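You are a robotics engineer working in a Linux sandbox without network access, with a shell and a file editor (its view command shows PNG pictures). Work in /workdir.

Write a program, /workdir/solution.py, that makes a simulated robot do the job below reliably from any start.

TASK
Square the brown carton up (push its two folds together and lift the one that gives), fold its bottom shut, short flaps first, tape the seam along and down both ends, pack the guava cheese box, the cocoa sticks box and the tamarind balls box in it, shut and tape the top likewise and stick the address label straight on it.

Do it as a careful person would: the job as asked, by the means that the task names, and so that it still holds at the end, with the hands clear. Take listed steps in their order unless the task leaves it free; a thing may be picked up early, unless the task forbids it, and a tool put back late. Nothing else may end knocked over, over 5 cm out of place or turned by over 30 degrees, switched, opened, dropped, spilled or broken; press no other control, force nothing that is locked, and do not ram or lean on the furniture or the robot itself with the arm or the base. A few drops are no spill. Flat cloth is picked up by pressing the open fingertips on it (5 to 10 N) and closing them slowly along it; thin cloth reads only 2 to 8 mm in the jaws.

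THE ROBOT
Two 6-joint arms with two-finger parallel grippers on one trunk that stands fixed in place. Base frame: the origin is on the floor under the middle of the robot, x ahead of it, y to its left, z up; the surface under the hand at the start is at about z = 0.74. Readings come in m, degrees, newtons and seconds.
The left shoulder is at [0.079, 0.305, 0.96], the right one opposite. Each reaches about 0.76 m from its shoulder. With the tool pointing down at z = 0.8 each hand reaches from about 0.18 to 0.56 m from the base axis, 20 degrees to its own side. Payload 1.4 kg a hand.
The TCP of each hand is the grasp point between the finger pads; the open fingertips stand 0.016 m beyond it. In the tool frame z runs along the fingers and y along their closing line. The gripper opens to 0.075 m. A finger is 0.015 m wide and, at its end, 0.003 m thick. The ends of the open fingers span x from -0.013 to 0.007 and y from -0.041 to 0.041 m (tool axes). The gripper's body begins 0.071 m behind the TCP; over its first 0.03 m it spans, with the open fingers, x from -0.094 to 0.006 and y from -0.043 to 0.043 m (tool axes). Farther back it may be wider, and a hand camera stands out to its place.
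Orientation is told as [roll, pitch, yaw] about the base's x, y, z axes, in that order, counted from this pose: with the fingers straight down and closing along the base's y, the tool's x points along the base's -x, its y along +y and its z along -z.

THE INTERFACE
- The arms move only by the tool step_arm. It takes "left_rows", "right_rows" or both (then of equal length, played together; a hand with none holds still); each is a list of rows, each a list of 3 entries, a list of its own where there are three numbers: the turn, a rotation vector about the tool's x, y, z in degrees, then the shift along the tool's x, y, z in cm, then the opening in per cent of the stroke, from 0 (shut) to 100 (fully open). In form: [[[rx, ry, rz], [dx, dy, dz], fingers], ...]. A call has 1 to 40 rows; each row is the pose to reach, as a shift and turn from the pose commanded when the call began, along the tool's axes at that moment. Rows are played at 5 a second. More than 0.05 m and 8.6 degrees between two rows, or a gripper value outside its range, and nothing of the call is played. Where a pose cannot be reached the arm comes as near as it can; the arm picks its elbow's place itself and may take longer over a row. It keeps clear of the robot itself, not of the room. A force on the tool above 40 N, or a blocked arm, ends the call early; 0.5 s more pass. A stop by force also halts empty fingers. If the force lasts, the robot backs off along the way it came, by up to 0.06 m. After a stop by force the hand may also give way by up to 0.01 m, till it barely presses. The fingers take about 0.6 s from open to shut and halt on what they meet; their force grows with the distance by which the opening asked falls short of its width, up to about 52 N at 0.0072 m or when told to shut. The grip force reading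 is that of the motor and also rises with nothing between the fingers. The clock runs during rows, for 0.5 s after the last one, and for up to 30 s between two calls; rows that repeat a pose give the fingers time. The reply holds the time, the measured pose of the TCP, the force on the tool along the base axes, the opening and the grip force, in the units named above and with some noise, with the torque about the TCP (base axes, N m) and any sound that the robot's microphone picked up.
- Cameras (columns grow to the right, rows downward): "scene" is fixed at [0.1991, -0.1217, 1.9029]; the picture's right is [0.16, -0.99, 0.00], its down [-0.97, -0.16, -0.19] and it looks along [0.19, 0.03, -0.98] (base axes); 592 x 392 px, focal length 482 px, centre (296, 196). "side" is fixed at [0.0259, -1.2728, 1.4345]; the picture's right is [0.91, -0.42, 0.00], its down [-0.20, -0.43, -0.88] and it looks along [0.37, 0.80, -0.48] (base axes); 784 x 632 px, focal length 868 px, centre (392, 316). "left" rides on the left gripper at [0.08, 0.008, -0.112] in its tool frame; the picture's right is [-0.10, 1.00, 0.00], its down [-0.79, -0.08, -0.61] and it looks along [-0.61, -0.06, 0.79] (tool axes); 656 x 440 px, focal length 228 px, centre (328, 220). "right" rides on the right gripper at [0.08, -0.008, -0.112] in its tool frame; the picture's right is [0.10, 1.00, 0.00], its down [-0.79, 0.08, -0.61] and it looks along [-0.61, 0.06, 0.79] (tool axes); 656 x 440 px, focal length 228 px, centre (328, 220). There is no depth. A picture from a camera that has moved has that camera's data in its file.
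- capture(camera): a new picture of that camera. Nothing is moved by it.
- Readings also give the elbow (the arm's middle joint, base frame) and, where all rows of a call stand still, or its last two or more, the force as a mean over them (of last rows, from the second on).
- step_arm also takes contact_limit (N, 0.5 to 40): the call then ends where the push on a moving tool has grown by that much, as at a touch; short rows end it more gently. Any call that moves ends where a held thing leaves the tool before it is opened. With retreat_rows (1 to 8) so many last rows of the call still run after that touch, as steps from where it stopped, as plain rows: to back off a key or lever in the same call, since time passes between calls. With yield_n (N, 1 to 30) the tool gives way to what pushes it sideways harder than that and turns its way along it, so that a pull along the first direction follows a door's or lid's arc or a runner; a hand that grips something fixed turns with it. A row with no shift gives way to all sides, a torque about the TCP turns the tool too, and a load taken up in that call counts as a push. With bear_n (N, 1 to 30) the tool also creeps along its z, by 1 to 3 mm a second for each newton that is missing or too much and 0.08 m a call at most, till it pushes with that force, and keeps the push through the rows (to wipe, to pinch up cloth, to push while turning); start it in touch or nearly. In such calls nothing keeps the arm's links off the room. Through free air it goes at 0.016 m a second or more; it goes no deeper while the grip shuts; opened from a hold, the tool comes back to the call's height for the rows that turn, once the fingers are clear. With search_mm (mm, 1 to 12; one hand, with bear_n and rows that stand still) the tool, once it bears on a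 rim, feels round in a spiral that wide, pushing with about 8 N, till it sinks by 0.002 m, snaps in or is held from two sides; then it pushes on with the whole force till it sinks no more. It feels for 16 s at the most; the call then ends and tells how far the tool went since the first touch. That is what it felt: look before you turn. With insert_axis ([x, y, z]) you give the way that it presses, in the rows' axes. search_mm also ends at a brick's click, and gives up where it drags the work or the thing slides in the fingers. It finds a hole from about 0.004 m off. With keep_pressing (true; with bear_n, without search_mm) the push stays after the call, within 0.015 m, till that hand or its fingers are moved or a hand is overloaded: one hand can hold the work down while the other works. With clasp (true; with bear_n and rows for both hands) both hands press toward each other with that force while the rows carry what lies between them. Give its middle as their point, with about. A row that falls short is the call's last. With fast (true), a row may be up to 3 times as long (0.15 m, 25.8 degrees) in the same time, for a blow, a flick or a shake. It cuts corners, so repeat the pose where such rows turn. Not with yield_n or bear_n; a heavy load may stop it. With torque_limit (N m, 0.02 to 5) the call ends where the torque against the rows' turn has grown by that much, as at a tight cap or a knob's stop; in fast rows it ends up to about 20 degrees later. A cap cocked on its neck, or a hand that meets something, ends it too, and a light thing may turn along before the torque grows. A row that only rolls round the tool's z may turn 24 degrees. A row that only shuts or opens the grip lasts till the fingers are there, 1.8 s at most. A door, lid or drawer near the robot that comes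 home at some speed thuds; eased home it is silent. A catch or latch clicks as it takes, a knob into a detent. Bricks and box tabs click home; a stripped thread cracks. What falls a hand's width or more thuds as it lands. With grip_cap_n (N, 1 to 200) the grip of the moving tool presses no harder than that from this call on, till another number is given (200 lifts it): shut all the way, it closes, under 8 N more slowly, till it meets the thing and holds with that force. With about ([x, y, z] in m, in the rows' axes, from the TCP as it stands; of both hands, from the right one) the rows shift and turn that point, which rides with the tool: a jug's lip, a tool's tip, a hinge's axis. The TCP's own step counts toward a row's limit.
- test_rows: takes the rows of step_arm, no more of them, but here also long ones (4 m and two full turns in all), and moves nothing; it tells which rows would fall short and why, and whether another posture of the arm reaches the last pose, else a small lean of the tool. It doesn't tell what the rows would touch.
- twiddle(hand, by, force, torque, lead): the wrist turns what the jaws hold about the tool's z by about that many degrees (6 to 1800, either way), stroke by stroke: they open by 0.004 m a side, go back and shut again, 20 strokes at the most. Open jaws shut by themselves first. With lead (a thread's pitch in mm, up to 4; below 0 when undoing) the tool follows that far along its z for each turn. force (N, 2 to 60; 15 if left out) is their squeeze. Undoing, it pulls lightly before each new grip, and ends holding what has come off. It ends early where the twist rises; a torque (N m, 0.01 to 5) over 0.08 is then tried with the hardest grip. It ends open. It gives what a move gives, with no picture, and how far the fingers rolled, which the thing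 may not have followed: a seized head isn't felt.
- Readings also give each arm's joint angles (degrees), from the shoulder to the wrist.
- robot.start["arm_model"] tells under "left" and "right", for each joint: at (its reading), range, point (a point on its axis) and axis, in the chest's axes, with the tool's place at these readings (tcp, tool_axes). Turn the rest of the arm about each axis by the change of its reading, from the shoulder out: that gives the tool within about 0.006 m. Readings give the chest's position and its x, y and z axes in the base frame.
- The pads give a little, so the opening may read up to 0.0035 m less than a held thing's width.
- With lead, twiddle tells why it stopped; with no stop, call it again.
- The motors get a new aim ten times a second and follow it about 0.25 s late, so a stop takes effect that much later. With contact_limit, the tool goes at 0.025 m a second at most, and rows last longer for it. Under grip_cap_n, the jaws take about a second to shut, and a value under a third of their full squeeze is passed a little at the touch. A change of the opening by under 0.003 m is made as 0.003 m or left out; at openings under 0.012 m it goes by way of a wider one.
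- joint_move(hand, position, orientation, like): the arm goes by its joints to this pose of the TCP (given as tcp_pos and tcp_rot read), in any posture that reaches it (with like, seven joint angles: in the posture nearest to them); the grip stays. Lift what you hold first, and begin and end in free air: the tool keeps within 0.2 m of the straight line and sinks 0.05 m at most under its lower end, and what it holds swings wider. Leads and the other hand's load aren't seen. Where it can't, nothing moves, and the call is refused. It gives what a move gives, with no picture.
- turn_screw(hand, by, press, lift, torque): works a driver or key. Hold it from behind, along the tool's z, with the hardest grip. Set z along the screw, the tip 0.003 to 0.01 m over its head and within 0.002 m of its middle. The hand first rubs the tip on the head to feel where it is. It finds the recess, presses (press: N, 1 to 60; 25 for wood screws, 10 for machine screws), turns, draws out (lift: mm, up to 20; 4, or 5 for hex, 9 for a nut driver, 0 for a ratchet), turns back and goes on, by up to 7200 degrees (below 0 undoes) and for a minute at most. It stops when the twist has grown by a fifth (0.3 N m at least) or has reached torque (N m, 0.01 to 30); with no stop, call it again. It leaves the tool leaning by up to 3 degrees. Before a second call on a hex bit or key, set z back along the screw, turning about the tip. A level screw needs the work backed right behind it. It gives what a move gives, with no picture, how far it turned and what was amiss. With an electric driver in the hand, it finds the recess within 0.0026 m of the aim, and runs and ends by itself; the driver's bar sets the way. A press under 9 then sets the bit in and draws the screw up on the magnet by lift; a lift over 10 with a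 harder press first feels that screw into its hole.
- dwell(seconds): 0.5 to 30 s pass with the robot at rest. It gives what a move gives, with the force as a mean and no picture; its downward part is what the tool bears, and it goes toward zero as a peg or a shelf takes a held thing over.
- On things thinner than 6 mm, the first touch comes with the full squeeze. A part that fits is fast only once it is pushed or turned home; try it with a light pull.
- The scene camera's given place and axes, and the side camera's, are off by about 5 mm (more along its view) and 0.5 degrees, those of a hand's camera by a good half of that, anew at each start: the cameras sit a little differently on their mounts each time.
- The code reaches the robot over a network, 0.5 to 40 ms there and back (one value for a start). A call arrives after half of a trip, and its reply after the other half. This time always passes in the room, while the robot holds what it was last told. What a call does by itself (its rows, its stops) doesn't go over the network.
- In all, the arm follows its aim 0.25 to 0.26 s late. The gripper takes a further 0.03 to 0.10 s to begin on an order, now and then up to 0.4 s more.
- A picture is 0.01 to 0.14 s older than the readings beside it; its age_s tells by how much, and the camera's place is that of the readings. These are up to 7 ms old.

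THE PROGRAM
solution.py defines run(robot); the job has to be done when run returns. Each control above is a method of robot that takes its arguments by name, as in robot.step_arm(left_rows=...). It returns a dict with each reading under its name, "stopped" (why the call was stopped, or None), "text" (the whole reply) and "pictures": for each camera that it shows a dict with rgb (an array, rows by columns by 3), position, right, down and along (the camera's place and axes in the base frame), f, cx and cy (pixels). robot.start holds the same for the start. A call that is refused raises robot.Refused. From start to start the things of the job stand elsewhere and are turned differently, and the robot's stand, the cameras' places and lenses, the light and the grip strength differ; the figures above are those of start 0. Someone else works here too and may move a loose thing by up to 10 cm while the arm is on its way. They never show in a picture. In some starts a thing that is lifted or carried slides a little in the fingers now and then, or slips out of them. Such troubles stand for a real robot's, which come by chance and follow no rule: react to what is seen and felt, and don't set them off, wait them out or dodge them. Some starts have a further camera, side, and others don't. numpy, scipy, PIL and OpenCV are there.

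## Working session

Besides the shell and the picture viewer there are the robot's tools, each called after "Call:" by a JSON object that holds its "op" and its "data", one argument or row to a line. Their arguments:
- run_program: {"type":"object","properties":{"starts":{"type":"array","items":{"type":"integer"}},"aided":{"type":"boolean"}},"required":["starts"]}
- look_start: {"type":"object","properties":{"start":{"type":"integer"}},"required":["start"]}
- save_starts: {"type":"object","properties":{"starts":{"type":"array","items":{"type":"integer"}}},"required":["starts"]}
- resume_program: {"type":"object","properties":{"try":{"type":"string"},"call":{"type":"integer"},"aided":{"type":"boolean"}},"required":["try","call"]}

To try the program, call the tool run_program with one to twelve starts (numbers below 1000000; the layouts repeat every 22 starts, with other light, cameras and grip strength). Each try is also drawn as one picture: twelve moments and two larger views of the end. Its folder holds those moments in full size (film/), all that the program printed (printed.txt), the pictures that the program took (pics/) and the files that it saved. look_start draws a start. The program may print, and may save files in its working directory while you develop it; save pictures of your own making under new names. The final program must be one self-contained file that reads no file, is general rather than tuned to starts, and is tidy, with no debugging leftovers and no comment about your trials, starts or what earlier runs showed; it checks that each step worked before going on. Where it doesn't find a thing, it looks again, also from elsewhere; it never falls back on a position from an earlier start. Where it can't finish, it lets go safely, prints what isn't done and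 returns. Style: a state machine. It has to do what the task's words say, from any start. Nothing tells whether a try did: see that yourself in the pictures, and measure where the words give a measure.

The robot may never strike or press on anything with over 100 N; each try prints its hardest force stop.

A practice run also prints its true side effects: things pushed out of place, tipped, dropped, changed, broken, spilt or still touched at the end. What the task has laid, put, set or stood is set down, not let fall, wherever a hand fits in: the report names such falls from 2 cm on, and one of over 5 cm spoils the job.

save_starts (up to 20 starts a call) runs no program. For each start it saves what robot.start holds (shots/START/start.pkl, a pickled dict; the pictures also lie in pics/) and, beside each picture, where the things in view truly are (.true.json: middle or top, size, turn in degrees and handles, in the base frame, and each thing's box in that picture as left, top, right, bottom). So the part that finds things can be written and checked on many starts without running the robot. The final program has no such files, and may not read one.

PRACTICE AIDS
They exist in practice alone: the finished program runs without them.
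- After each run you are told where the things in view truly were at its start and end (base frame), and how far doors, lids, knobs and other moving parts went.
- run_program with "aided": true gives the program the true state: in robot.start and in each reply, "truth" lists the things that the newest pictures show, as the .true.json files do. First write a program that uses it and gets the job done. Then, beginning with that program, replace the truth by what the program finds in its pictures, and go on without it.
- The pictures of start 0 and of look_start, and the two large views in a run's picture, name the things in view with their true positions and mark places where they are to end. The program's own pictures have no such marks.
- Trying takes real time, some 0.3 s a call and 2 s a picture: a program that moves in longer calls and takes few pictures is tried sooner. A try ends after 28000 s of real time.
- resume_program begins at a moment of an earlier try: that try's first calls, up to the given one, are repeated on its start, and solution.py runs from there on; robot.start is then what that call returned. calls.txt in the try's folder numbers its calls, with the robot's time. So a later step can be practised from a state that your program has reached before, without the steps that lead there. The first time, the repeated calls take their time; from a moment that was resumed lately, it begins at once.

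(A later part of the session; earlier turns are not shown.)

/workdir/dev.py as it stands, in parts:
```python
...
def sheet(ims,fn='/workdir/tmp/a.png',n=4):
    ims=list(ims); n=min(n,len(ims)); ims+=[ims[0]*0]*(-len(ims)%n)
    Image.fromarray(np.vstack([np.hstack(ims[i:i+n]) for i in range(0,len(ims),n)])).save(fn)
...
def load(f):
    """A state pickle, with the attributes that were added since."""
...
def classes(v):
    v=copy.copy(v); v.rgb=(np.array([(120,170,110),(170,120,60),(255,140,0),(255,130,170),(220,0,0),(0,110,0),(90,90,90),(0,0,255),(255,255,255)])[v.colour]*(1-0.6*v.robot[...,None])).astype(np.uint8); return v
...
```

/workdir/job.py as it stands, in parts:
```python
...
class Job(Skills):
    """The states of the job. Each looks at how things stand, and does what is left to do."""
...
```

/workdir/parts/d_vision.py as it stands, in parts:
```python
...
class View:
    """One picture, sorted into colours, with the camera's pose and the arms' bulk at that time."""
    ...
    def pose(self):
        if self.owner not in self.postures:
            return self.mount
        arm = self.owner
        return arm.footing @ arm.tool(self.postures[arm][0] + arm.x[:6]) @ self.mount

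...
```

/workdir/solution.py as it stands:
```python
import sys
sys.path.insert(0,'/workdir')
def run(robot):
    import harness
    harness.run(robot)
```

Call:
{"op": "save_starts", "data": {
  "starts": [300,301,302,303,304,305,306,307,308,309,310,311,312,313,314,315,316,317,318,319]
}}

```text
shots/300: start.pkl, pics/000_scene.true.json, pics/000_right.true.json, pics/000_left.true.json, pics/000_side.true.json
shots/301: start.pkl, pics/000_scene.true.json, pics/000_right.true.json, pics/000_left.true.json, pics/000_side.true.json
shots/302: start.pkl, pics/000_scene.true.json, pics/000_right.true.json, pics/000_left.true.json, pics/000_side.true.json
shots/303: start.pkl, pics/000_scene.true.json, pics/000_right.true.json, pics/000_left.true.json, pics/000_side.true.json
shots/304: start.pkl, pics/000_scene.true.json, pics/000_right.true.json, pics/000_left.true.json, pics/000_side.true.json
shots/305: start.pkl, pics/000_scene.true.json, pics/000_right.true.json, pics/000_left.true.json, pics/000_side.true.json
shots/306: start.pkl, pics/000_scene.true.json, pics/000_right.true.json, pics/000_left.true.json, pics/000_side.true.json
shots/307: start.pkl, pics/000_scene.true.json, pics/000_right.true.json, pics/000_left.true.json, pics/000_side.true.json
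shots/308: start.pkl, pics/000_scene.true.json, pics/000_right.true.json, pics/000_left.true.json, pics/000_side.true.json
shots/309: start.pkl, pics/000_scene.true.json, pics/000_right.true.json, pics/000_left.true.json, pics/000_side.true.json
shots/310: start.pkl, pics/000_scene.true.json, pics/000_right.true.json, pics/000_left.true.json, pics/000_side.true.json
shots/311: start.pkl, pics/000_scene.true.json, pics/000_right.true.json, pics/000_left.true.json, pics/000_side.true.json
shots/312: start.pkl, pics/000_scene.true.json, pics/000_right.true.json, pics/000_left.true.json, pics/000_side.true.json
shots/313: start.pkl, pics/000_scene.true.json, pics/000_right.true.json, pics/000_left.true.json, pics/000_side.true.json
shots/314: start.pkl, pics/000_scene.true.json, pics/000_right.true.json, pics/000_left.true.json, pics/000_side.true.json
shots/315: start.pkl, pics/000_scene.true.json, pics/000_right.true.json, pics/000_left.true.json, pics/000_side.true.json
shots/316: start.pkl, pics/000_scene.true.json, pics/000_right.true.json, pics/000_left.true.json, pics/000_side.true.json
shots/317: start.pkl, pics/000_scene.true.json, pics/000_right.true.json, pics/000_left.true.json, pics/000_side.true.json
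shots/318: start.pkl, pics/000_scene.true.json, pics/000_right.true.json, pics/000_left.true.json, pics/000_side.true.json
shots/319: start.pkl, pics/000_scene.true.json, pics/000_right.true.json, pics/000_left.true.json, pics/000_side.true.json
```

```bash
cd /workdir; ls shots | wc -l; ls shots/300 shots/300/pics; python3 -c "
import json; t=json.load(open('shots/300/pics/000_scene.true.json')); print(str(t)[:900])"
```

```text
62
shots/300:
pics
start.pkl

shots/300/pics:
000_left.json
000_left.png
000_left.true.json
000_right.json
000_right.png
000_right.true.json
000_scene.json
000_scene.png
000_scene.true.json
000_side.json
000_side.png
000_side.true.json
{'time_s': 0.0, 'things': [{'name': 'brown carton', 'centre': [0.297, -0.304, 0.742], 'size': [0.21, 0.101, 0.004], 'yaw': 4.0, 'tilt': 0, 'foot_top_z': [0.74, 0.743]}, {'name': 'guava cheese box', 'centre': [0.352, 0.073, 0.756], 'size': [0.095, 0.048, 0.032], 'yaw': 157.0, 'tilt': 0, 'foot_top_z': [0.74, 0.772], 'box': [221, 200, 253, 243]}, {'name': 'brown carton inside', 'top': [0.3, -0.349, 0.813], 'size': [0.198, 0.128], 'yaw': 4.0}, {'name': 'cocoa sticks box', 'centre': [0.397, -0.093, 0.758], 'size': [0.11, 0.044, 0.036], 'yaw': 106.0, 'tilt': 0, 'foot_top_z': [0.74, 0.776], 'box': [279, 183, 326, 216]}, {'name': 'tamarind balls box', 'centre': [0.266, -0.063, 0.759], 'size': [0.075, 0.05, 0.038], 'yaw': -131.0, 'tilt': 0, 'foot_top_z': [0.74, 0.778], 'box': [275, 234, 312, 270]}, {'name': 'address label', 'centre': [0.539, -0.002, 0.815], 'size': [0.06, 0.09, 0.0], 'yaw': -53.0
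```

Call:
{"op": "save_starts", "data": {
  "starts": [320,321,322,323,324,325,326,327,328,329,330,331,332,333,334,335,336,337,338,339]
}}

```text
shots/320: start.pkl, pics/000_scene.true.json, pics/000_right.true.json, pics/000_left.true.json, pics/000_side.true.json
shots/321: start.pkl, pics/000_scene.true.json, pics/000_right.true.json, pics/000_left.true.json, pics/000_side.true.json
shots/322: start.pkl, pics/000_scene.true.json, pics/000_right.true.json, pics/000_left.true.json, pics/000_side.true.json
shots/323: start.pkl, pics/000_scene.true.json, pics/000_right.true.json, pics/000_left.true.json, pics/000_side.true.json
shots/324: start.pkl, pics/000_scene.true.json, pics/000_right.true.json, pics/000_left.true.json, pics/000_side.true.json
shots/325: start.pkl, pics/000_scene.true.json, pics/000_right.true.json, pics/000_left.true.json, pics/000_side.true.json
shots/326: start.pkl, pics/000_scene.true.json, pics/000_right.true.json, pics/000_left.true.json, pics/000_side.true.json
shots/327: start.pkl, pics/000_scene.true.json, pics/000_right.true.json, pics/000_left.true.json, pics/000_side.true.json
shots/328: start.pkl, pics/000_scene.true.json, pics/000_right.true.json, pics/000_left.true.json, pics/000_side.true.json
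shots/329: start.pkl, pics/000_scene.true.json, pics/000_right.true.json, pics/000_left.true.json, pics/000_side.true.json
shots/330: start.pkl, pics/000_scene.true.json, pics/000_right.true.json, pics/000_left.true.json, pics/000_side.true.json
shots/331: start.pkl, pics/000_scene.true.json, pics/000_right.true.json, pics/000_left.true.json, pics/000_side.true.json
shots/332: start.pkl, pics/000_scene.true.json, pics/000_right.true.json, pics/000_left.true.json, pics/000_side.true.json
shots/333: start.pkl, pics/000_scene.true.json, pics/000_right.true.json, pics/000_left.true.json, pics/000_side.true.json
shots/334: start.pkl, pics/000_scene.true.json, pics/000_right.true.json, pics/000_left.true.json, pics/000_side.true.json
shots/335: start.pkl, pics/000_scene.true.json, pics/000_right.true.json, pics/000_left.true.json, pics/000_side.true.json
shots/336: start.pkl, pics/000_scene.true.json, pics/000_right.true.json, pics/000_left.true.json, pics/000_side.true.json
shots/337: start.pkl, pics/000_scene.true.json, pics/000_right.true.json, pics/000_left.true.json, pics/000_side.true.json
shots/338: start.pkl, pics/000_scene.true.json, pics/000_right.true.json, pics/000_left.true.json, pics/000_side.true.json
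shots/339: start.pkl, pics/000_scene.true.json, pics/000_right.true.json, pics/000_left.true.json, pics/000_side.true.json
```

Call:
{"op": "save_starts", "data": {
  "starts": [340,341,342,343,344,345,346,347,348,349,350,351,352,353,354,355,356,357,358,359]
}}

```text
shots/340: start.pkl, pics/000_scene.true.json, pics/000_right.true.json, pics/000_left.true.json, pics/000_side.true.json
shots/341: start.pkl, pics/000_scene.true.json, pics/000_right.true.json, pics/000_left.true.json, pics/000_side.true.json
shots/342: start.pkl, pics/000_scene.true.json, pics/000_right.true.json, pics/000_left.true.json, pics/000_side.true.json
shots/343: start.pkl, pics/000_scene.true.json, pics/000_right.true.json, pics/000_left.true.json, pics/000_side.true.json
shots/344: start.pkl, pics/000_scene.true.json, pics/000_right.true.json, pics/000_left.true.json, pics/000_side.true.json
shots/345: start.pkl, pics/000_scene.true.json, pics/000_right.true.json, pics/000_left.true.json, pics/000_side.true.json
shots/346: start.pkl, pics/000_scene.true.json, pics/000_right.true.json, pics/000_left.true.json, pics/000_side.true.json
shots/347: start.pkl, pics/000_scene.true.json, pics/000_right.true.json, pics/000_left.true.json, pics/000_side.true.json
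shots/348: start.pkl, pics/000_scene.true.json, pics/000_right.true.json, pics/000_left.true.json, pics/000_side.true.json
shots/349: start.pkl, pics/000_scene.true.json, pics/000_right.true.json, pics/000_left.true.json, pics/000_side.true.json
shots/350: start.pkl, pics/000_scene.true.json, pics/000_right.true.json, pics/000_left.true.json, pics/000_side.true.json
shots/351: start.pkl, pics/000_scene.true.json, pics/000_right.true.json, pics/000_left.true.json, pics/000_side.true.json
shots/352: start.pkl, pics/000_scene.true.json, pics/000_right.true.json, pics/000_left.true.json, pics/000_side.true.json
shots/353: start.pkl, pics/000_scene.true.json, pics/000_right.true.json, pics/000_left.true.json, pics/000_side.true.json
shots/354: start.pkl, pics/000_scene.true.json, pics/000_right.true.json, pics/000_left.true.json, pics/000_side.true.json
shots/355: start.pkl, pics/000_scene.true.json, pics/000_right.true.json, pics/000_left.true.json, pics/000_side.true.json
shots/356: start.pkl, pics/000_scene.true.json, pics/000_right.true.json, pics/000_left.true.json, pics/000_side.true.json
shots/357: start.pkl, pics/000_scene.true.json, pics/000_right.true.json, pics/000_left.true.json, pics/000_side.true.json
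shots/358: start.pkl, pics/000_scene.true.json, pics/000_right.true.json, pics/000_left.true.json, pics/000_side.true.json
shots/359: start.pkl, pics/000_scene.true.json, pics/000_right.true.json, pics/000_left.true.json, pics/000_side.true.json
```

```bash
cd /workdir && cat > _t.py <<'EOF'
from dev import *
import json
rows=[]
for s in list(range(300,360)):
    class R: start=pickle.load(open(f'shots/{s}/start.pkl','rb'))
    j=Job(R); rig=j.rig
    for name,o in(('scene',rig.scene),('left',j.left),('right',j.right)):
        v=View(R.start['pictures'][name],o,rig.arms,rig.table_tints); t=rig.table_tints[o]
        rows.append((s,name,t[0] if t else np.full(3,np.nan),v))
A=np.array([r[2] for r in rows]); print(np.nanpercentile(A,[0,5,50,95,100],axis=0)); print('no tint',[(r[0],r[1]) for r in rows if np.isnan(r[2][0])])
pick=[]
for k,sg,n in((2,-1,5),(2,1,3),(0,1,1),(0,-1,2),(1,1,1),(1,-1,1)):
    for i in np.argsort(np.nan_to_num(sg*A[:,k],nan=99))[:n]:
        if i not in pick: pick.append(i)
ims=[]
for i in pick[:12]:
    s,name,t,v=rows[i]; print(s,name,t)
    ims+=[cv2.resize(u.rgb,(218,146),interpolation=cv2.INTER_AREA) for u in(v,classes(v))]
sheet(ims,n=6)
S=[(r[0],*r[3].pose.p,r[3].focal) for r in rows if r[1]=='scene']; S=np.array(S)
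print(S[np.argsort(S[:,1])][[0,1,2,3,-3,-2,-1]]); print(S[np.argsort(S[:,2])][[0,1,-2,-1]]); print(S[np.argsort(S[:,4]/(S[:,3]-.74))][[0,1,-2,-1]])
EOF
time python3 _t.py
```

```text
[[-0.194 -0.336  4.453]
 [-0.161 -0.32   4.697]
 [-0.108 -0.242  4.957]
 [-0.038 -0.18   5.218]
 [ 0.038 -0.163  5.361]]
no tint []
352 left [-0.131 -0.163  5.361]
352 right [-0.125 -0.185  5.322]
322 right [-0.122 -0.189  5.31 ]
300 left [-0.108 -0.171  5.297]
310 scene [-0.154 -0.206  5.294]
302 scene [-0.072 -0.276  4.453]
320 right [-0.059 -0.32   4.572]
347 right [-0.093 -0.252  4.593]
309 right [-0.194 -0.193  4.948]
349 left [ 0.038 -0.32   5.098]
328 left [ 0.03  -0.331  5.07 ]
316 left [-0.063 -0.336  4.665]
[[309.     -0.091  -0.005   2.092 538.5  ]
 [331.     -0.056  -0.026   2.105 538.5  ]
 [322.     -0.055   0.124   2.197 538.5  ]
 [353.     -0.037  -0.059   2.112 538.5  ]
 [328.      0.682   0.116   1.843 538.5  ]
 [329.      0.742  -0.034   1.693 463.2  ]
 [351.      0.764  -0.21    1.694 538.5  ]]
[[323.      0.345  -0.361   1.734 517.2  ]
 [347.      0.237  -0.334   1.679 462.2  ]
 [317.      0.224   0.323   1.815 469.7  ]
 [310.      0.286   0.325   1.827 440.7  ]]
[[304.      0.141   0.168   1.814 332.   ]
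 [313.      0.161   0.191   1.782 349.1  ]
 [356.      0.276  -0.056   1.755 538.5  ]
 [351.      0.764  -0.21    1.694 538.5  ]]
real	0m12.545s
user	0m9.395s
sys	0m3.224s
```

View /workdir/tmp/a.png

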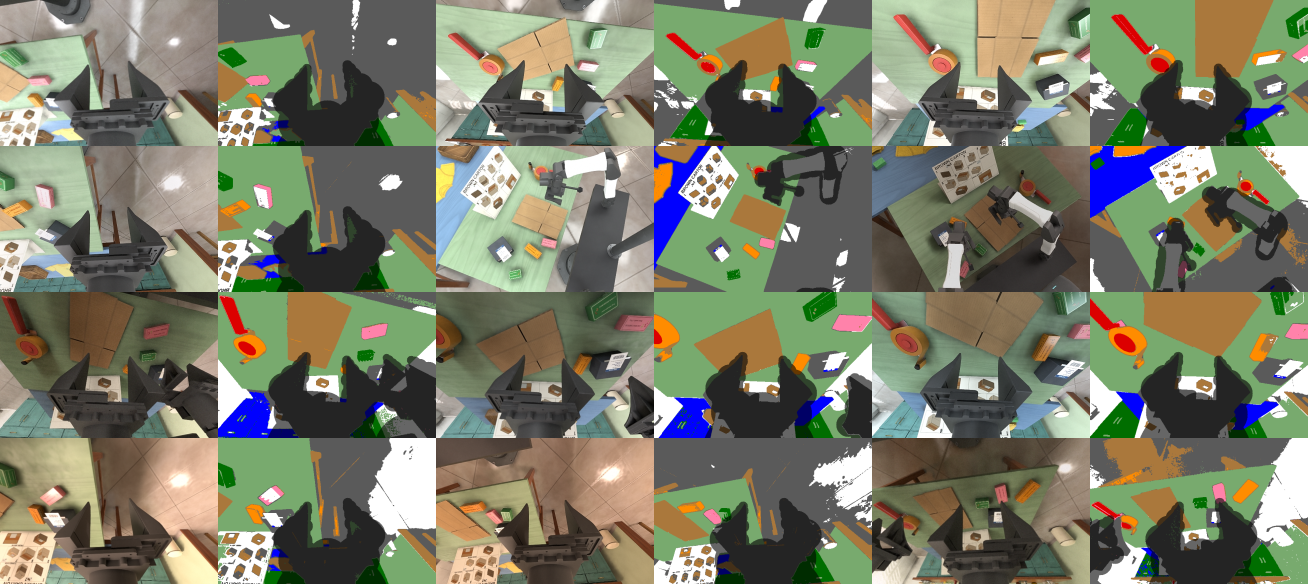

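```bash
cd /workdir && echo '{"fails":5}' > cfg.json && awk 'length>125' job.py | wc -l && cp job.py solution.py && cp job.py tmp/job_171.py && python3 -c "import solution"
```

```text
0
```

Call:
{"op": "run_program", "data": {
  "starts": [133,146,351,329,136,137,138,139,140,141,142,143]
}}

```text
start 133: the program ran to its end; ended at 1219 s after 760 calls; force stops 0; side effects: none; picture: runs/174_start133/film.png
truly, at the start (base frame, m): guava cheese box middle [0.278, 0.185, 0.756], turned 98.0 degrees; brown carton inside top [0.254, -0.142, 0.813], turned -109.0 degrees; cocoa sticks box middle [0.362, 0.065, 0.758], turned 5.0 degrees; tamarind balls box middle [0.2, 0.041, 0.759], turned -131.0 degrees; address label middle [0.421, 0.176, 0.815], turned -94.0 degrees; brown carton front top flap middle [0.378, -0.183, 0.742], turned to 0.0 degrees (shut 90.0, open 0.0); brown carton left top flap middle [0.386, -0.149, 0.748], turned to 0.0 degrees (shut 90.0, open 0.0); brown carton left wall middle [0.307, -0.123, 0.748], turned to 2.0 degrees (shut 90.0, open 0.0); brown carton back top flap middle [0.334, -0.316, 0.751], turned to 0.0 degrees (shut 90.0, open 0.0); brown carton back wall middle [0.252, -0.289, 0.751], turned to 178.0 degrees (shut 90.0, open 0.0); brown carton right top flap middle [0.319, -0.348, 0.744], turned to -0.0 degrees (shut 90.0, open 0.0); brown carton left bottom flap middle [0.229, -0.096, 0.748], turned to 0.0 degrees (shut 90.0, open 0.0); brown carton front bottom flap middle [0.214, -0.128, 0.742], turned to 0.0 degrees (shut 90.0, open 0.0); brown carton right wall middle [0.241, -0.322, 0.744], turned to 2.0 degrees (shut 90.0, open 0.0); brown carton back bottom flap middle [0.17, -0.261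, 0.751], turned to 0.0 degrees (shut 90.0, open 0.0); brown carton right bottom flap middle [0.162, -0.296, 0.744], turned to -0.0 degrees (shut 90.0, open 0.0)
truly, at the end (base frame, m): brown carton middle [0.365, -0.11, 0.792], turned 92.0 degrees; guava cheese box middle [0.426, -0.166, 0.763], turned 0.0 degrees; brown carton inside top [0.437, -0.108, 0.748], turned 92.0 degrees; cocoa sticks box middle [0.436, -0.107, 0.761], turned 2.0 degrees; tamarind balls box middle [0.418, -0.053, 0.766], turned 3.0 degrees; address label middle [0.402, -0.103, 0.845], turned -177.0 degrees; red tape gun middle [0.376, -0.517, 0.769], turned 26.0 degrees
truly, parts that move: brown carton front top flap turns from 90 (shut) to 0 (open) degrees: 0 at the start, -2.8 to 90.3 on the way, 90.3 at the end; brown carton left top flap turns from 90 (shut) to 0 (open) degrees: 0 at the start, 0 to 93.9 on the way, 89.9 at the end; brown carton left wall turns from 90 (shut) to 0 (open) degrees: 2 at the start, 2 to 135 on the way, 89.7 at the end; brown carton back top flap turns from 90 (shut) to 0 (open) degrees: 0 at the start, -1.9 to 90.3 on the way, 90.2 at the end; brown carton back wall turns from 90 (shut) to 0 (open) degrees: 178 at the start, 45 to 178 on the way, 90.3 at the end; brown carton right top flap turns from 90 (shut) to 0 (open) degrees: -0 at the start, -0.1 to 94 on the way, 90 at the end; brown carton left bottom flap turns from 90 (shut) to 0 (open) degrees: 0 at the start, 0 to 91.9 on the way, 89.7 at the end; brown carton front bottom flap turns from 90 (shut) to 0 (open) degrees: 0 at the start, 0 to 90.4 on the way, 90 at the end
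Done.

start 146: the program ran to its end; ended at 1450 s after 941 calls; force stops 0; side effects: none; picture: runs/174_start146/film.png
truly, at the start (base frame, m): brown carton middle [0.297, -0.304, 0.742], turned 4.0 degrees; guava cheese box middle [0.352, 0.073, 0.756], turned 157.0 degrees; brown carton inside top [0.3, -0.349, 0.813], turned 4.0 degrees; cocoa sticks box middle [0.397, -0.093, 0.758], turned 106.0 degrees; tamarind balls box middle [0.266, -0.063, 0.759], turned -131.0 degrees; address label middle [0.539, -0.002, 0.815], turned -53.0 degrees; brown carton left bottom flap middle [0.267, -0.389, 0.748], turned to 0.0 degrees (shut 90.0, open 0.0); brown carton front bottom flap middle [0.303, -0.39, 0.742], turned to 0.0 degrees (shut 90.0, open 0.0); brown carton left wall middle [0.262, -0.307, 0.748], turned to 2.0 degrees (shut 90.0, open 0.0); brown carton back bottom flap middle [0.442, -0.381, 0.751], turned to 0.0 degrees (shut 90.0, open 0.0); brown carton back wall middle [0.436, -0.295, 0.751], turned to 178.0 degrees (shut 90.0, open 0.0); brown carton left top flap middle [0.256, -0.224, 0.748], turned to 0.0 degrees (shut 90.0, open 0.0); brown carton right bottom flap middle [0.477, -0.375, 0.744], turned to -0.0 degrees (shut 90.0, open 0.0); brown carton front top flap middle [0.291, -0.218, 0.742], turned to 0.0 degrees (shut 90.0, open 0.0); brown carton back top flap middle [0.43, -0.209, 0.751], turned to 0.0 degrees (shut 90.0, open 0.0); brown carton right top flap middle [0.466, -0.21, 0.744], turned to -0.0 degrees (shut 90.0, open 0.0)
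truly, at the end (base frame, m): brown carton middle [0.34, -0.324, 0.792], turned 91.0 degrees; guava cheese box middle [0.398, -0.379, 0.763], turned 178.0 degrees; brown carton inside top [0.412, -0.323, 0.748], turned 91.0 degrees; cocoa sticks box middle [0.407, -0.321, 0.761], turned -179.0 degrees; tamarind balls box middle [0.393, -0.266, 0.766], turned 2.0 degrees; address label middle [0.376, -0.322, 0.845], turned -177.0 degrees; brown carton left top flap middle [0.413, -0.394, 0.839], turned to 90.0 degrees (shut 90.0, open 0.0); brown carton left wall middle [0.413, -0.43, 0.792], turned to 89.9 degrees (shut 90.0, open 0.0); brown carton front top flap middle [0.376, -0.323, 0.843], turned to 90.3 degrees (shut 90.0, open 0.0); brown carton back top flap middle [0.448, -0.323, 0.843], turned to 90.2 degrees (shut 90.0, open 0.0); red tape gun middle [0.437, -0.584, 0.769], turned 20.0 degrees; brown carton right top flap middle [0.411, -0.252, 0.839], turned to 90.0 degrees (shut 90.0, open 0.0); brown carton back wall middle [0.484, -0.322, 0.792], turned to 90.1 degrees (shut 90.0, open 0.0); brown carton left bottom flap middle [0.413, -0.394, 0.745], turned to 89.7 degrees (shut 90.0, open 0.0)
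truly, parts that move: brown carton left bottom flap turns from 90 (shut) to 0 (open) degrees: 0 at the start, 0 to 95.8 on the way, 89.7 at the end; brown carton front bottom flap turns from 90 (shut) to 0 (open) degrees: 0 at the start, 0 to 90.4 on the way, 90 at the end; brown carton left wall turns from 90 (shut) to 0 (open) degrees: 2 at the start, 2 to 135 on the way, 89.9 at the end; brown carton back bottom flap turns from 90 (shut) to 0 (open) degrees: 0 at the start, -1.3 to 90.3 on the way, 90 at the end; brown carton back wall turns from 90 (shut) to 0 (open) degrees: 178 at the start, 45 to 178 on the way, 90.1 at the end; brown carton left top flap turns from 90 (shut) to 0 (open) degrees: 0 at the start, 0 to 99 on the way, 90 at the end; brown carton right bottom flap turns from 90 (shut) to 0 (open) degrees: -0 at the start, -0 to 100.3 on the way, 89.7 at the end; brown carton front top flap turns from 90 (shut) to 0 (open) degrees: 0 at the start, -3.9 to 90.4 on the way, 90.3 at the end
While trying to square the carton up: right hand out of reach, approached as far as the arm can: row 6 (row 6: joint 4 at its end (1 is at the shoulder); short by 0.018 m and 0.0 degrees).
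While drawing the right hand back: right hand out of reach, approached as far as the arm can: row 3 (row 3: joint 4 at its end (1 is at the shoulder); short by 0.011 m and 0.0 degrees).
Done.

start 351: the program ran to its end; ended at 1244 s after 794 calls; force stops 0; side effects: cocoa sticks box was let fall 2 cm into its place; picture: runs/174_start351/film.png
truly, at the start (base frame, m): brown carton middle [0.459, -0.255, 0.742], turned -124.0 degrees; guava cheese box middle [0.38, 0.028, 0.756], turned 83.0 degrees; brown carton inside top [0.423, -0.23, 0.813], turned -124.0 degrees; cocoa sticks box middle [0.522, -0.036, 0.758], turned 163.0 degrees; tamarind balls box middle [0.335, 0.164, 0.759], turned -99.0 degrees; address label middle [0.487, 0.126, 0.815], turned -76.0 degrees; label feeder middle [0.524, 0.135, 0.777], turned -76.0 degrees; brown carton back bottom flap middle [0.309, -0.322, 0.751], turned to 0.0 degrees (shut 90.0, open 0.0); brown carton right bottom flap middle [0.292, -0.353, 0.744], turned to -0.0 degrees (shut 90.0, open 0.0); brown carton front bottom flap middle [0.388, -0.207, 0.742], turned to 0.0 degrees (shut 90.0, open 0.0); brown carton back wall middle [0.38, -0.371, 0.751], turned to 178.0 degrees (shut 90.0, open 0.0); brown carton left bottom flap middle [0.411, -0.18, 0.748], turned to 0.0 degrees (shut 90.0, open 0.0); brown carton left wall middle [0.479, -0.226, 0.748], turned to 2.0 degrees (shut 90.0, open 0.0); brown carton back top flap middle [0.451, -0.42, 0.751], turned to 0.0 degrees (shut 90.0, open 0.0); brown carton front top flap middle [0.531, -0.304, 0.742], turned to 0.0 degrees (shut 90.0, open 0.0); brown carton left top flap middle [0.547, -0.273, 0.748], turned to 0.0 degrees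 (shut 90.0, open 0.0)
truly, at the end (base frame, m): brown carton middle [0.363, -0.113, 0.792], turned 90.0 degrees; guava cheese box middle [0.424, -0.057, 0.763], turned 2.0 degrees; brown carton inside top [0.435, -0.112, 0.748], turned 90.0 degrees; cocoa sticks box middle [0.432, -0.111, 0.761], turned -179.0 degrees; tamarind balls box middle [0.416, -0.168, 0.766], turned 178.0 degrees; address label middle [0.401, -0.108, 0.845], turned -178.0 degrees; red tape gun middle [0.446, -0.587, 0.769], turned 24.0 degrees
truly, parts that move: brown carton back bottom flap turns from 90 (shut) to 0 (open) degrees: 0 at the start, -13.1 to 90.3 on the way, 90 at the end; brown carton right bottom flap turns from 90 (shut) to 0 (open) degrees: -0 at the start, -0 to 100.5 on the way, 89.7 at the end; brown carton front bottom flap turns from 90 (shut) to 0 (open) degrees: 0 at the start, -2 to 90.4 on the way, 90 at the end; brown carton back wall turns from 90 (shut) to 0 (open) degrees: 178 at the start, 45 to 178 on the way, 91.3 at the end; brown carton left bottom flap turns from 90 (shut) to 0 (open) degrees: 0 at the start, 0 to 94.6 on the way, 89.7 at the end; brown carton left wall turns from 90 (shut) to 0 (open) degrees: 2 at the start, 2 to 135 on the way, 88.7 at the end; brown carton back top flap turns from 90 (shut) to 0 (open) degrees: 0 at the start, -3.1 to 90.4 on the way, 90.3 at the end; brown carton front top flap turns from 90 (shut) to 0 (open) degrees: 0 at the start, -2.7 to 90.4 on the way, 90.3 at the end
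Done.

start 329: the program ran to its end; ended at 1231 s after 772 calls; force stops 0; side effects: none; picture: runs/174_start329/film.png
truly, at the start (base frame, m): brown carton middle [0.459, -0.255, 0.742], turned -124.0 degrees; guava cheese box middle [0.38, 0.028, 0.756], turned 83.0 degrees; brown carton inside top [0.423, -0.23, 0.813], turned -124.0 degrees; cocoa sticks box middle [0.522, -0.036, 0.758], turned 163.0 degrees; tamarind balls box middle [0.335, 0.164, 0.759], turned -99.0 degrees; address label middle [0.487, 0.126, 0.815], turned -76.0 degrees; brown carton back bottom flap middle [0.309, -0.322, 0.751], turned to 0.0 degrees (shut 90.0, open 0.0); brown carton front bottom flap middle [0.388, -0.207, 0.742], turned to 0.0 degrees (shut 90.0, open 0.0); brown carton left bottom flap middle [0.411, -0.18, 0.748], turned to 0.0 degrees (shut 90.0, open 0.0); brown carton right bottom flap middle [0.292, -0.353, 0.744], turned to -0.0 degrees (shut 90.0, open 0.0); brown carton back wall middle [0.38, -0.371, 0.751], turned to 178.0 degrees (shut 90.0, open 0.0); brown carton left wall middle [0.479, -0.226, 0.748], turned to 2.0 degrees (shut 90.0, open 0.0); brown carton back top flap middle [0.451, -0.42, 0.751], turned to 0.0 degrees (shut 90.0, open 0.0); brown carton front top flap middle [0.531, -0.304, 0.742], turned to 0.0 degrees (shut 90.0, open 0.0); brown carton left top flap middle [0.547, -0.273, 0.748], turned to 0.0 degrees (shut 90.0, open 0.0); label feeder middle [0.524, 0.135, 0.777], turned -76.0 degrees
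truly, at the end (base frame, m): brown carton middle [0.357, -0.111, 0.792], turned 90.0 degrees; guava cheese box middle [0.418, -0.055, 0.763], turned 3.0 degrees; brown carton inside top [0.429, -0.112, 0.748], turned 90.0 degrees; cocoa sticks box middle [0.429, -0.106, 0.761], turned 179.0 degrees; tamarind balls box middle [0.407, -0.168, 0.766], turned 177.0 degrees; address label middle [0.393, -0.108, 0.845], turned -177.0 degrees; red tape gun middle [0.445, -0.587, 0.769], turned 23.0 degrees
truly, parts that move: brown carton back bottom flap turns from 90 (shut) to 0 (open) degrees: 0 at the start, -2.4 to 90.4 on the way, 90 at the end; brown carton front bottom flap turns from 90 (shut) to 0 (open) degrees: 0 at the start, 0 to 90.4 on the way, 90 at the end; brown carton left bottom flap turns from 90 (shut) to 0 (open) degrees: 0 at the start, 0 to 94.1 on the way, 89.7 at the end; brown carton right bottom flap turns from 90 (shut) to 0 (open) degrees: -0 at the start, -0 to 98.4 on the way, 89.7 at the end; brown carton back wall turns from 90 (shut) to 0 (open) degrees: 178 at the start, 45 to 178 on the way, 90.8 at the end; brown carton left wall turns from 90 (shut) to 0 (open) degrees: 2 at the start, 2 to 135 on the way, 89.2 at the end; brown carton back top flap turns from 90 (shut) to 0 (open) degrees: 0 at the start, -2.2 to 90.3 on the way, 90.3 at the end; brown carton front top flap turns from 90 (shut) to 0 (open) degrees: 0 at the start, -3.1 to 90.3 on the way, 90.3 at the end
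Done.

start 136: the program ran to its end; ended at 1258 s after 821 calls; force stops 0; side effects: none; picture: runs/174_start136/film.png
truly, at the start (base frame, m): guava cheese box middle [0.325, 0.209, 0.756], turned 9.0 degrees; brown carton inside top [0.521, -0.103, 0.813], turned -154.0 degrees; cocoa sticks box middle [0.484, 0.239, 0.758], turned 3.0 degrees; tamarind balls box middle [0.29, 0.111, 0.759], turned 108.0 degrees; address label middle [0.493, 0.14, 0.815], turned -90.0 degrees; brown carton right bottom flap middle [0.347, -0.147, 0.744], turned to -0.0 degrees (shut 90.0, open 0.0); brown carton back bottom flap middle [0.377, -0.128, 0.751], turned to 0.0 degrees (shut 90.0, open 0.0); label feeder middle [0.531, 0.14, 0.777], turned -90.0 degrees; brown carton right wall middle [0.384, -0.221, 0.744], turned to 2.0 degrees (shut 90.0, open 0.0); brown carton back wall middle [0.415, -0.205, 0.751], turned to 178.0 degrees (shut 90.0, open 0.0); brown carton right top flap middle [0.42, -0.294, 0.744], turned to -0.0 degrees (shut 90.0, open 0.0); brown carton back top flap middle [0.454, -0.282, 0.751], turned to 0.0 degrees (shut 90.0, open 0.0); brown carton front bottom flap middle [0.503, -0.066, 0.742], turned to 0.0 degrees (shut 90.0, open 0.0); brown carton left bottom flap middle [0.536, -0.054, 0.748], turned to 0.0 degrees (shut 90.0, open 0.0); brown carton left wall middle [0.572, -0.128, 0.748], turned to 2.0 degrees (shut 90.0, open 0.0); brown carton front top flap middle [0.579, -0.22, 0.742], turned to 0.0 degrees (shut 90.0, open 0.0)
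truly, at the end (base frame, m): brown carton middle [0.354, -0.112, 0.792], turned 90.0 degrees; guava cheese box middle [0.416, -0.055, 0.763], turned 4.0 degrees; brown carton inside top [0.426, -0.111, 0.748], turned 90.0 degrees; cocoa sticks box middle [0.423, -0.111, 0.761], turned -179.0 degrees; tamarind balls box middle [0.405, -0.168, 0.766], turned 179.0 degrees; address label middle [0.393, -0.107, 0.845], turned -178.0 degrees; red tape gun middle [0.455, -0.545, 0.769], turned 8.0 degrees
truly, parts that move: brown carton right bottom flap turns from 90 (shut) to 0 (open) degrees: -0 at the start, -0 to 99 on the way, 89.7 at the end; brown carton back bottom flap turns from 90 (shut) to 0 (open) degrees: 0 at the start, -2.1 to 90.3 on the way, 90 at the end; brown carton right wall turns from 90 (shut) to 0 (open) degrees: 2 at the start, 2 to 135 on the way, 89.8 at the end; brown carton back wall turns from 90 (shut) to 0 (open) degrees: 178 at the start, 45 to 178 on the way, 90.2 at the end; brown carton right top flap turns from 90 (shut) to 0 (open) degrees: -0 at the start, -0 to 93.8 on the way, 90 at the end; brown carton back top flap turns from 90 (shut) to 0 (open) degrees: 0 at the start, -2.5 to 90.3 on the way, 90.2 at the end; brown carton front bottom flap turns from 90 (shut) to 0 (open) degrees: 0 at the start, 0 to 90.4 on the way, 90 at the end; brown carton left bottom flap turns from 90 (shut) to 0 (open) degrees: 0 at the start, 0 to 94.5 on the way, 89.7 at the end
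Done.

start 137: the program ran to its end; ended at 1358 s after 873 calls; force stops 0; side effects: none; picture: runs/174_start137/film.png
truly, at the start (base frame, m): brown carton middle [0.435, -0.235, 0.742], turned -100.0 degrees; guava cheese box middle [0.403, 0.15, 0.756], turned -50.0 degrees; brown carton inside top [0.391, -0.227, 0.813], turned -100.0 degrees; cocoa sticks box middle [0.559, 0.014, 0.758], turned 168.0 degrees; tamarind balls box middle [0.393, 0.037, 0.759], turned 136.0 degrees; address label middle [0.562, 0.139, 0.815], turned -94.0 degrees; brown carton front bottom flap middle [0.35, -0.219, 0.742], turned to 0.0 degrees (shut 90.0, open 0.0); brown carton left bottom flap middle [0.361, -0.185, 0.748], turned to 0.0 degrees (shut 90.0, open 0.0); brown carton back bottom flap middle [0.325, -0.357, 0.751], turned to 0.0 degrees (shut 90.0, open 0.0); brown carton left wall middle [0.442, -0.2, 0.748], turned to 2.0 degrees (shut 90.0, open 0.0); brown carton back wall middle [0.41, -0.372, 0.751], turned to 178.0 degrees (shut 90.0, open 0.0); brown carton right bottom flap middle [0.322, -0.392, 0.744], turned to -0.0 degrees (shut 90.0, open 0.0); brown carton right wall middle [0.404, -0.407, 0.744], turned to 2.0 degrees (shut 90.0, open 0.0); brown carton left top flap middle [0.523, -0.215, 0.748], turned to 0.0 degrees (shut 90.0, open 0.0); brown carton front top flap middle [0.52, -0.25, 0.742], turned to 0.0 degrees (shut 90.0, open 0.0); brown carton back top flap middle [0.495, -0.388, 0.751], turned to 0.0 degrees (shut 90.0, open 0.0)
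truly, at the end (base frame, m): brown carton middle [0.359, -0.108, 0.792], turned 91.0 degrees; guava cheese box middle [0.423, -0.051, 0.763], turned 4.0 degrees; brown carton inside top [0.431, -0.108, 0.748], turned 91.0 degrees; cocoa sticks box middle [0.429, -0.106, 0.761], turned -180.0 degrees; tamarind balls box middle [0.412, -0.162, 0.766], turned -1.0 degrees; address label middle [0.395, -0.107, 0.845], turned -178.0 degrees; red tape gun middle [0.544, -0.575, 0.769], turned -7.0 degrees
truly, parts that move: brown carton front bottom flap turns from 90 (shut) to 0 (open) degrees: 0 at the start, 0 to 90.4 on the way, 90 at the end; brown carton left bottom flap turns from 90 (shut) to 0 (open) degrees: 0 at the start, 0 to 98.6 on the way, 89.7 at the end; brown carton back bottom flap turns from 90 (shut) to 0 (open) degrees: 0 at the start, -3.5 to 90.3 on the way, 90 at the end; brown carton left wall turns from 90 (shut) to 0 (open) degrees: 2 at the start, 2 to 135 on the way, 89.7 at the end; brown carton back wall turns from 90 (shut) to 0 (open) degrees: 178 at the start, 45 to 178 on the way, 90.3 at the end; brown carton right bottom flap turns from 90 (shut) to 0 (open) degrees: -0 at the start, -0 to 102 on the way, 89.7 at the end; brown carton right wall turns from 90 (shut) to 0 (open) degrees: 2 at the start, 2 to 135 on the way, 89.7 at the end; brown carton left top flap turns from 90 (shut) to 0 (open) degrees: 0 at the start, 0 to 92.1 on the way, 90 at the end
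While trying to tape the bottom: the right hand has lost what it held.
While trying to pack the first box: the right hand has lost what it held.
Done.

start 138: the program ran to its end; ended at 1227 s after 774 calls; force stops 0; side effects: none; picture: runs/174_start138/film.png
truly, at the start (base frame, m): brown carton middle [0.443, -0.206, 0.742], turned -103.0 degrees; guava cheese box middle [0.438, 0.205, 0.756], turned 118.0 degrees; brown carton inside top [0.399, -0.196, 0.813], turned -103.0 degrees; cocoa sticks box middle [0.478, 0.018, 0.758], turned -13.0 degrees; tamarind balls box middle [0.35, 0.073, 0.759], turned -85.0 degrees; address label middle [0.54, 0.129, 0.815], turned -82.0 degrees; brown carton left bottom flap middle [0.37, -0.153, 0.748], turned to 0.0 degrees (shut 90.0, open 0.0); brown carton front bottom flap middle [0.359, -0.186, 0.742], turned to 0.0 degrees (shut 90.0, open 0.0); brown carton left wall middle [0.451, -0.172, 0.748], turned to 2.0 degrees (shut 90.0, open 0.0); brown carton back bottom flap middle [0.327, -0.322, 0.751], turned to 0.0 degrees (shut 90.0, open 0.0); brown carton back wall middle [0.411, -0.342, 0.751], turned to 178.0 degrees (shut 90.0, open 0.0); brown carton right bottom flap middle [0.322, -0.357, 0.744], turned to -0.0 degrees (shut 90.0, open 0.0); brown carton left top flap middle [0.531, -0.19, 0.748], turned to 0.0 degrees (shut 90.0, open 0.0); brown carton front top flap middle [0.527, -0.225, 0.742], turned to 0.0 degrees (shut 90.0, open 0.0); brown carton right wall middle [0.403, -0.376, 0.744], turned to 2.0 degrees (shut 90.0, open 0.0); brown carton back top flap middle [0.495, -0.362, 0.751], turned to 0.0 degrees (shut 90.0, open 0.0)
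truly, at the end (base frame, m): brown carton middle [0.345, -0.107, 0.792], turned 90.0 degrees; guava cheese box middle [0.407, -0.05, 0.763], turned -176.0 degrees; brown carton inside top [0.417, -0.106, 0.748], turned 90.0 degrees; cocoa sticks box middle [0.414, -0.104, 0.761], turned 1.0 degrees; tamarind balls box middle [0.398, -0.162, 0.766], turned 178.0 degrees; address label middle [0.381, -0.101, 0.845], turned -177.0 degrees; red tape gun middle [0.502, -0.586, 0.769], turned -11.0 degrees
truly, parts that move: brown carton left bottom flap turns from 90 (shut) to 0 (open) degrees: 0 at the start, 0 to 96 on the way, 89.7 at the end; brown carton front bottom flap turns from 90 (shut) to 0 (open) degrees: 0 at the start, 0 to 90.4 on the way, 90 at the end; brown carton left wall turns from 90 (shut) to 0 (open) degrees: 2 at the start, 2 to 135 on the way, 89.2 at the end; brown carton back bottom flap turns from 90 (shut) to 0 (open) degrees: 0 at the start, -4.7 to 90.3 on the way, 90 at the end; brown carton back wall turns from 90 (shut) to 0 (open) degrees: 178 at the start, 45 to 178 on the way, 90.8 at the end; brown carton right bottom flap turns from 90 (shut) to 0 (open) degrees: -0 at the start, -0 to 102.2 on the way, 89.7 at the end; brown carton left top flap turns from 90 (shut) to 0 (open) degrees: 0 at the start, 0 to 98 on the way, 90 at the end; brown carton front top flap turns from 90 (shut) to 0 (open) degrees: 0 at the start, -3.4 to 90.3 on the way, 90.3 at the end
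While trying to tape the top: the right hand has lost what it held.
Done.

start 139: the program ran to its end; ended at 1207 s after 770 calls; force stops 0; side effects: none; picture: runs/174_start139/film.png
truly, at the start (base frame, m): brown carton middle [0.358, -0.254, 0.742], turned -71.0 degrees; guava cheese box middle [0.328, 0.146, 0.756], turned 42.0 degrees; brown carton inside top [0.315, -0.269, 0.813], turned -71.0 degrees; cocoa sticks box middle [0.367, -0.074, 0.758], turned -3.0 degrees; tamarind balls box middle [0.31, 0.012, 0.759], turned 91.0 degrees; address label middle [0.493, 0.088, 0.815], turned -68.0 degrees; brown carton back wall middle [0.403, -0.387, 0.751], turned to 178.0 degrees (shut 90.0, open 0.0); brown carton back bottom flap middle [0.321, -0.414, 0.751], turned to 0.0 degrees (shut 90.0, open 0.0); brown carton right wall middle [0.414, -0.42, 0.744], turned to 2.0 degrees (shut 90.0, open 0.0); brown carton right bottom flap middle [0.336, -0.446, 0.744], turned to -0.0 degrees (shut 90.0, open 0.0); brown carton front bottom flap middle [0.276, -0.282, 0.742], turned to 0.0 degrees (shut 90.0, open 0.0); brown carton back top flap middle [0.485, -0.359, 0.751], turned to 0.0 degrees (shut 90.0, open 0.0); brown carton left wall middle [0.346, -0.221, 0.748], turned to 2.0 degrees (shut 90.0, open 0.0); brown carton left bottom flap middle [0.268, -0.247, 0.748], turned to 0.0 degrees (shut 90.0, open 0.0); brown carton right top flap middle [0.492, -0.393, 0.744], turned to -0.0 degrees (shut 90.0, open 0.0); brown carton front top flap middle [0.439, -0.226, 0.742], turned to 0.0 degrees (shut 90.0, open 0.0)
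truly, at the end (base frame, m): brown carton middle [0.354, -0.2, 0.792], turned 92.0 degrees; guava cheese box middle [0.418, -0.253, 0.763], turned -1.0 degrees; brown carton inside top [0.426, -0.198, 0.748], turned 92.0 degrees; cocoa sticks box middle [0.425, -0.194, 0.761], turned 1.0 degrees; tamarind balls box middle [0.409, -0.142, 0.766], turned -174.0 degrees; address label middle [0.39, -0.188, 0.845], turned -177.0 degrees; red tape gun middle [0.466, -0.607, 0.769], turned 29.0 degrees; brown carton left top flap middle [0.428, -0.268, 0.839], turned to 89.9 degrees (shut 90.0, open 0.0); brown carton left wall middle [0.43, -0.304, 0.792], turned to 89.2 degrees (shut 90.0, open 0.0)
truly, parts that move: brown carton back wall turns from 90 (shut) to 0 (open) degrees: 178 at the start, 45 to 178 on the way, 90.8 at the end; brown carton back bottom flap turns from 90 (shut) to 0 (open) degrees: 0 at the start, -1.3 to 90.3 on the way, 90 at the end; brown carton right wall turns from 90 (shut) to 0 (open) degrees: 2 at the start, 2 to 135 on the way, 89.2 at the end; brown carton right bottom flap turns from 90 (shut) to 0 (open) degrees: -0 at the start, -0 to 97.9 on the way, 89.7 at the end; brown carton front bottom flap turns from 90 (shut) to 0 (open) degrees: 0 at the start, 0 to 90.4 on the way, 90 at the end; brown carton back top flap turns from 90 (shut) to 0 (open) degrees: 0 at the start, -1.8 to 90.3 on the way, 90.2 at the end; brown carton left wall turns from 90 (shut) to 0 (open) degrees: 2 at the start, 2 to 135 on the way, 89.2 at the end; brown carton left bottom flap turns from 90 (shut) to 0 (open) degrees: 0 at the start, 0 to 94.7 on the way, 89.7 at the end
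Done.

start 140: the program ran to its end; ended at 1319 s after 840 calls; force stops 0; side effects: none; picture: runs/174_start140/film.png
truly, at the start (base frame, m): brown carton middle [0.468, -0.128, 0.742], turned 7.0 degrees; guava cheese box middle [0.415, 0.228, 0.756], turned -167.0 degrees; brown carton inside top [0.473, -0.173, 0.813], turned 7.0 degrees; cocoa sticks box middle [0.42, 0.352, 0.758], turned 148.0 degrees; tamarind balls box middle [0.46, 0.125, 0.759], turned 89.0 degrees; address label middle [0.533, 0.213, 0.815], turned -94.0 degrees; brown carton left wall middle [0.433, -0.133, 0.748], turned to 2.0 degrees (shut 90.0, open 0.0); brown carton left top flap middle [0.423, -0.051, 0.748], turned to 0.0 degrees (shut 90.0, open 0.0); brown carton left bottom flap middle [0.443, -0.214, 0.748], turned to 0.0 degrees (shut 90.0, open 0.0); brown carton front top flap middle [0.457, -0.043, 0.742], turned to 0.0 degrees (shut 90.0, open 0.0); brown carton front bottom flap middle [0.478, -0.214, 0.742], turned to 0.0 degrees (shut 90.0, open 0.0); brown carton back wall middle [0.607, -0.111, 0.751], turned to 178.0 degrees (shut 90.0, open 0.0); brown carton back top flap middle [0.596, -0.026, 0.751], turned to 0.0 degrees (shut 90.0, open 0.0); brown carton back bottom flap middle [0.617, -0.197, 0.751], turned to 0.0 degrees (shut 90.0, open 0.0); brown carton right top flap middle [0.632, -0.025, 0.744], turned to -0.0 degrees (shut 90.0, open 0.0); red tape gun middle [0.53, -0.425, 0.769], turned 9.0 degrees
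truly, at the end (base frame, m): brown carton middle [0.341, -0.114, 0.792], turned 91.0 degrees; guava cheese box middle [0.402, -0.059, 0.763], turned -176.0 degrees; brown carton inside top [0.413, -0.112, 0.748], turned 91.0 degrees; cocoa sticks box middle [0.41, -0.115, 0.761], turned -179.0 degrees; tamarind balls box middle [0.391, -0.173, 0.766], turned 178.0 degrees; address label middle [0.377, -0.11, 0.845], turned -177.0 degrees; red tape gun middle [0.526, -0.423, 0.769], turned 7.0 degrees
truly, parts that move: brown carton left wall turns from 90 (shut) to 0 (open) degrees: 2 at the start, 2 to 135 on the way, 89.8 at the end; brown carton left top flap turns from 90 (shut) to 0 (open) degrees: 0 at the start, 0 to 95.1 on the way, 90 at the end; brown carton left bottom flap turns from 90 (shut) to 0 (open) degrees: 0 at the start, 0 to 93.2 on the way, 89.7 at the end; brown carton front top flap turns from 90 (shut) to 0 (open) degrees: 0 at the start, -2.2 to 90.3 on the way, 90.3 at the end; brown carton front bottom flap turns from 90 (shut) to 0 (open) degrees: 0 at the start, 0 to 90.4 on the way, 90 at the end; brown carton back wall turns from 90 (shut) to 0 (open) degrees: 178 at the start, 45 to 178 on the way, 90.2 at the end; brown carton back top flap turns from 90 (shut) to 0 (open) degrees: 0 at the start, -1.7 to 90.3 on the way, 90.2 at the end; brown carton back bottom flap turns from 90 (shut) to 0 (open) degrees: 0 at the start, -2.7 to 90.3 on the way, 90 at the end
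Done.

start 141: the program ran to its end; ended at 1242 s after 808 calls; force stops 0; side effects: none; picture: runs/174_start141/film.png
truly, at the start (base frame, m): brown carton middle [0.376, -0.155, 0.742], turned -66.0 degrees; guava cheese box middle [0.503, 0.315, 0.756], turned -63.0 degrees; brown carton inside top [0.335, -0.173, 0.813], turned -66.0 degrees; cocoa sticks box middle [0.562, 0.018, 0.758], turned 149.0 degrees; tamarind balls box middle [0.306, 0.098, 0.759], turned -104.0 degrees; address label middle [0.537, 0.18, 0.815], turned -87.0 degrees; brown carton left bottom flap middle [0.286, -0.157, 0.748], turned to 0.0 degrees (shut 90.0, open 0.0); brown carton left wall middle [0.362, -0.123, 0.748], turned to 2.0 degrees (shut 90.0, open 0.0); brown carton front bottom flap middle [0.297, -0.19, 0.742], turned to 0.0 degrees (shut 90.0, open 0.0); brown carton left top flap middle [0.437, -0.089, 0.748], turned to 0.0 degrees (shut 90.0, open 0.0); brown carton front top flap middle [0.455, -0.12, 0.742], turned to 0.0 degrees (shut 90.0, open 0.0); brown carton back bottom flap middle [0.354, -0.318, 0.751], turned to 0.0 degrees (shut 90.0, open 0.0); brown carton back wall middle [0.433, -0.283, 0.751], turned to 178.0 degrees (shut 90.0, open 0.0); brown carton right bottom flap middle [0.372, -0.349, 0.744], turned to -0.0 degrees (shut 90.0, open 0.0); brown carton back top flap middle [0.512, -0.248, 0.751], turned to 0.0 degrees (shut 90.0, open 0.0); brown carton right wall middle [0.447, -0.315, 0.744], turned to 2.0 degrees (shut 90.0, open 0.0)
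truly, at the end (base frame, m): brown carton middle [0.347, -0.109, 0.792], turned 93.0 degrees; guava cheese box middle [0.409, -0.103, 0.759], turned 6.0 degrees; brown carton inside top [0.419, -0.105, 0.748], turned 93.0 degrees; cocoa sticks box middle [0.419, -0.163, 0.765], turned -180.0 degrees; tamarind balls box middle [0.395, -0.05, 0.766], turned -174.0 degrees; address label middle [0.385, -0.104, 0.845], turned -176.0 degrees; red tape gun middle [0.517, -0.449, 0.769], turned 14.0 degrees
truly, parts that move: brown carton left bottom flap turns from 90 (shut) to 0 (open) degrees: 0 at the start, 0 to 92.1 on the way, 89.7 at the end; brown carton left wall turns from 90 (shut) to 0 (open) degrees: 2 at the start, 2 to 135 on the way, 89.8 at the end; brown carton front bottom flap turns from 90 (shut) to 0 (open) degrees: 0 at the start, 0 to 90.4 on the way, 90 at the end; brown carton left top flap turns from 90 (shut) to 0 (open) degrees: 0 at the start, 0 to 95.8 on the way, 90 at the end; brown carton front top flap turns from 90 (shut) to 0 (open) degrees: 0 at the start, -3.4 to 90.3 on the way, 90.3 at the end; brown carton back bottom flap turns from 90 (shut) to 0 (open) degrees: 0 at the start, -1.7 to 90.3 on the way, 90 at the end; brown carton back wall turns from 90 (shut) to 0 (open) degrees: 178 at the start, 45 to 178 on the way, 90.2 at the end; brown carton right bottom flap turns from 90 (shut) to 0 (open) degrees: -0 at the start, -0 to 97 on the way, 89.7 at the end
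Done.

start 142: the program ran to its end; ended at 1270 s after 808 calls; force stops 0; side effects: none; picture: runs/174_start142/film.png
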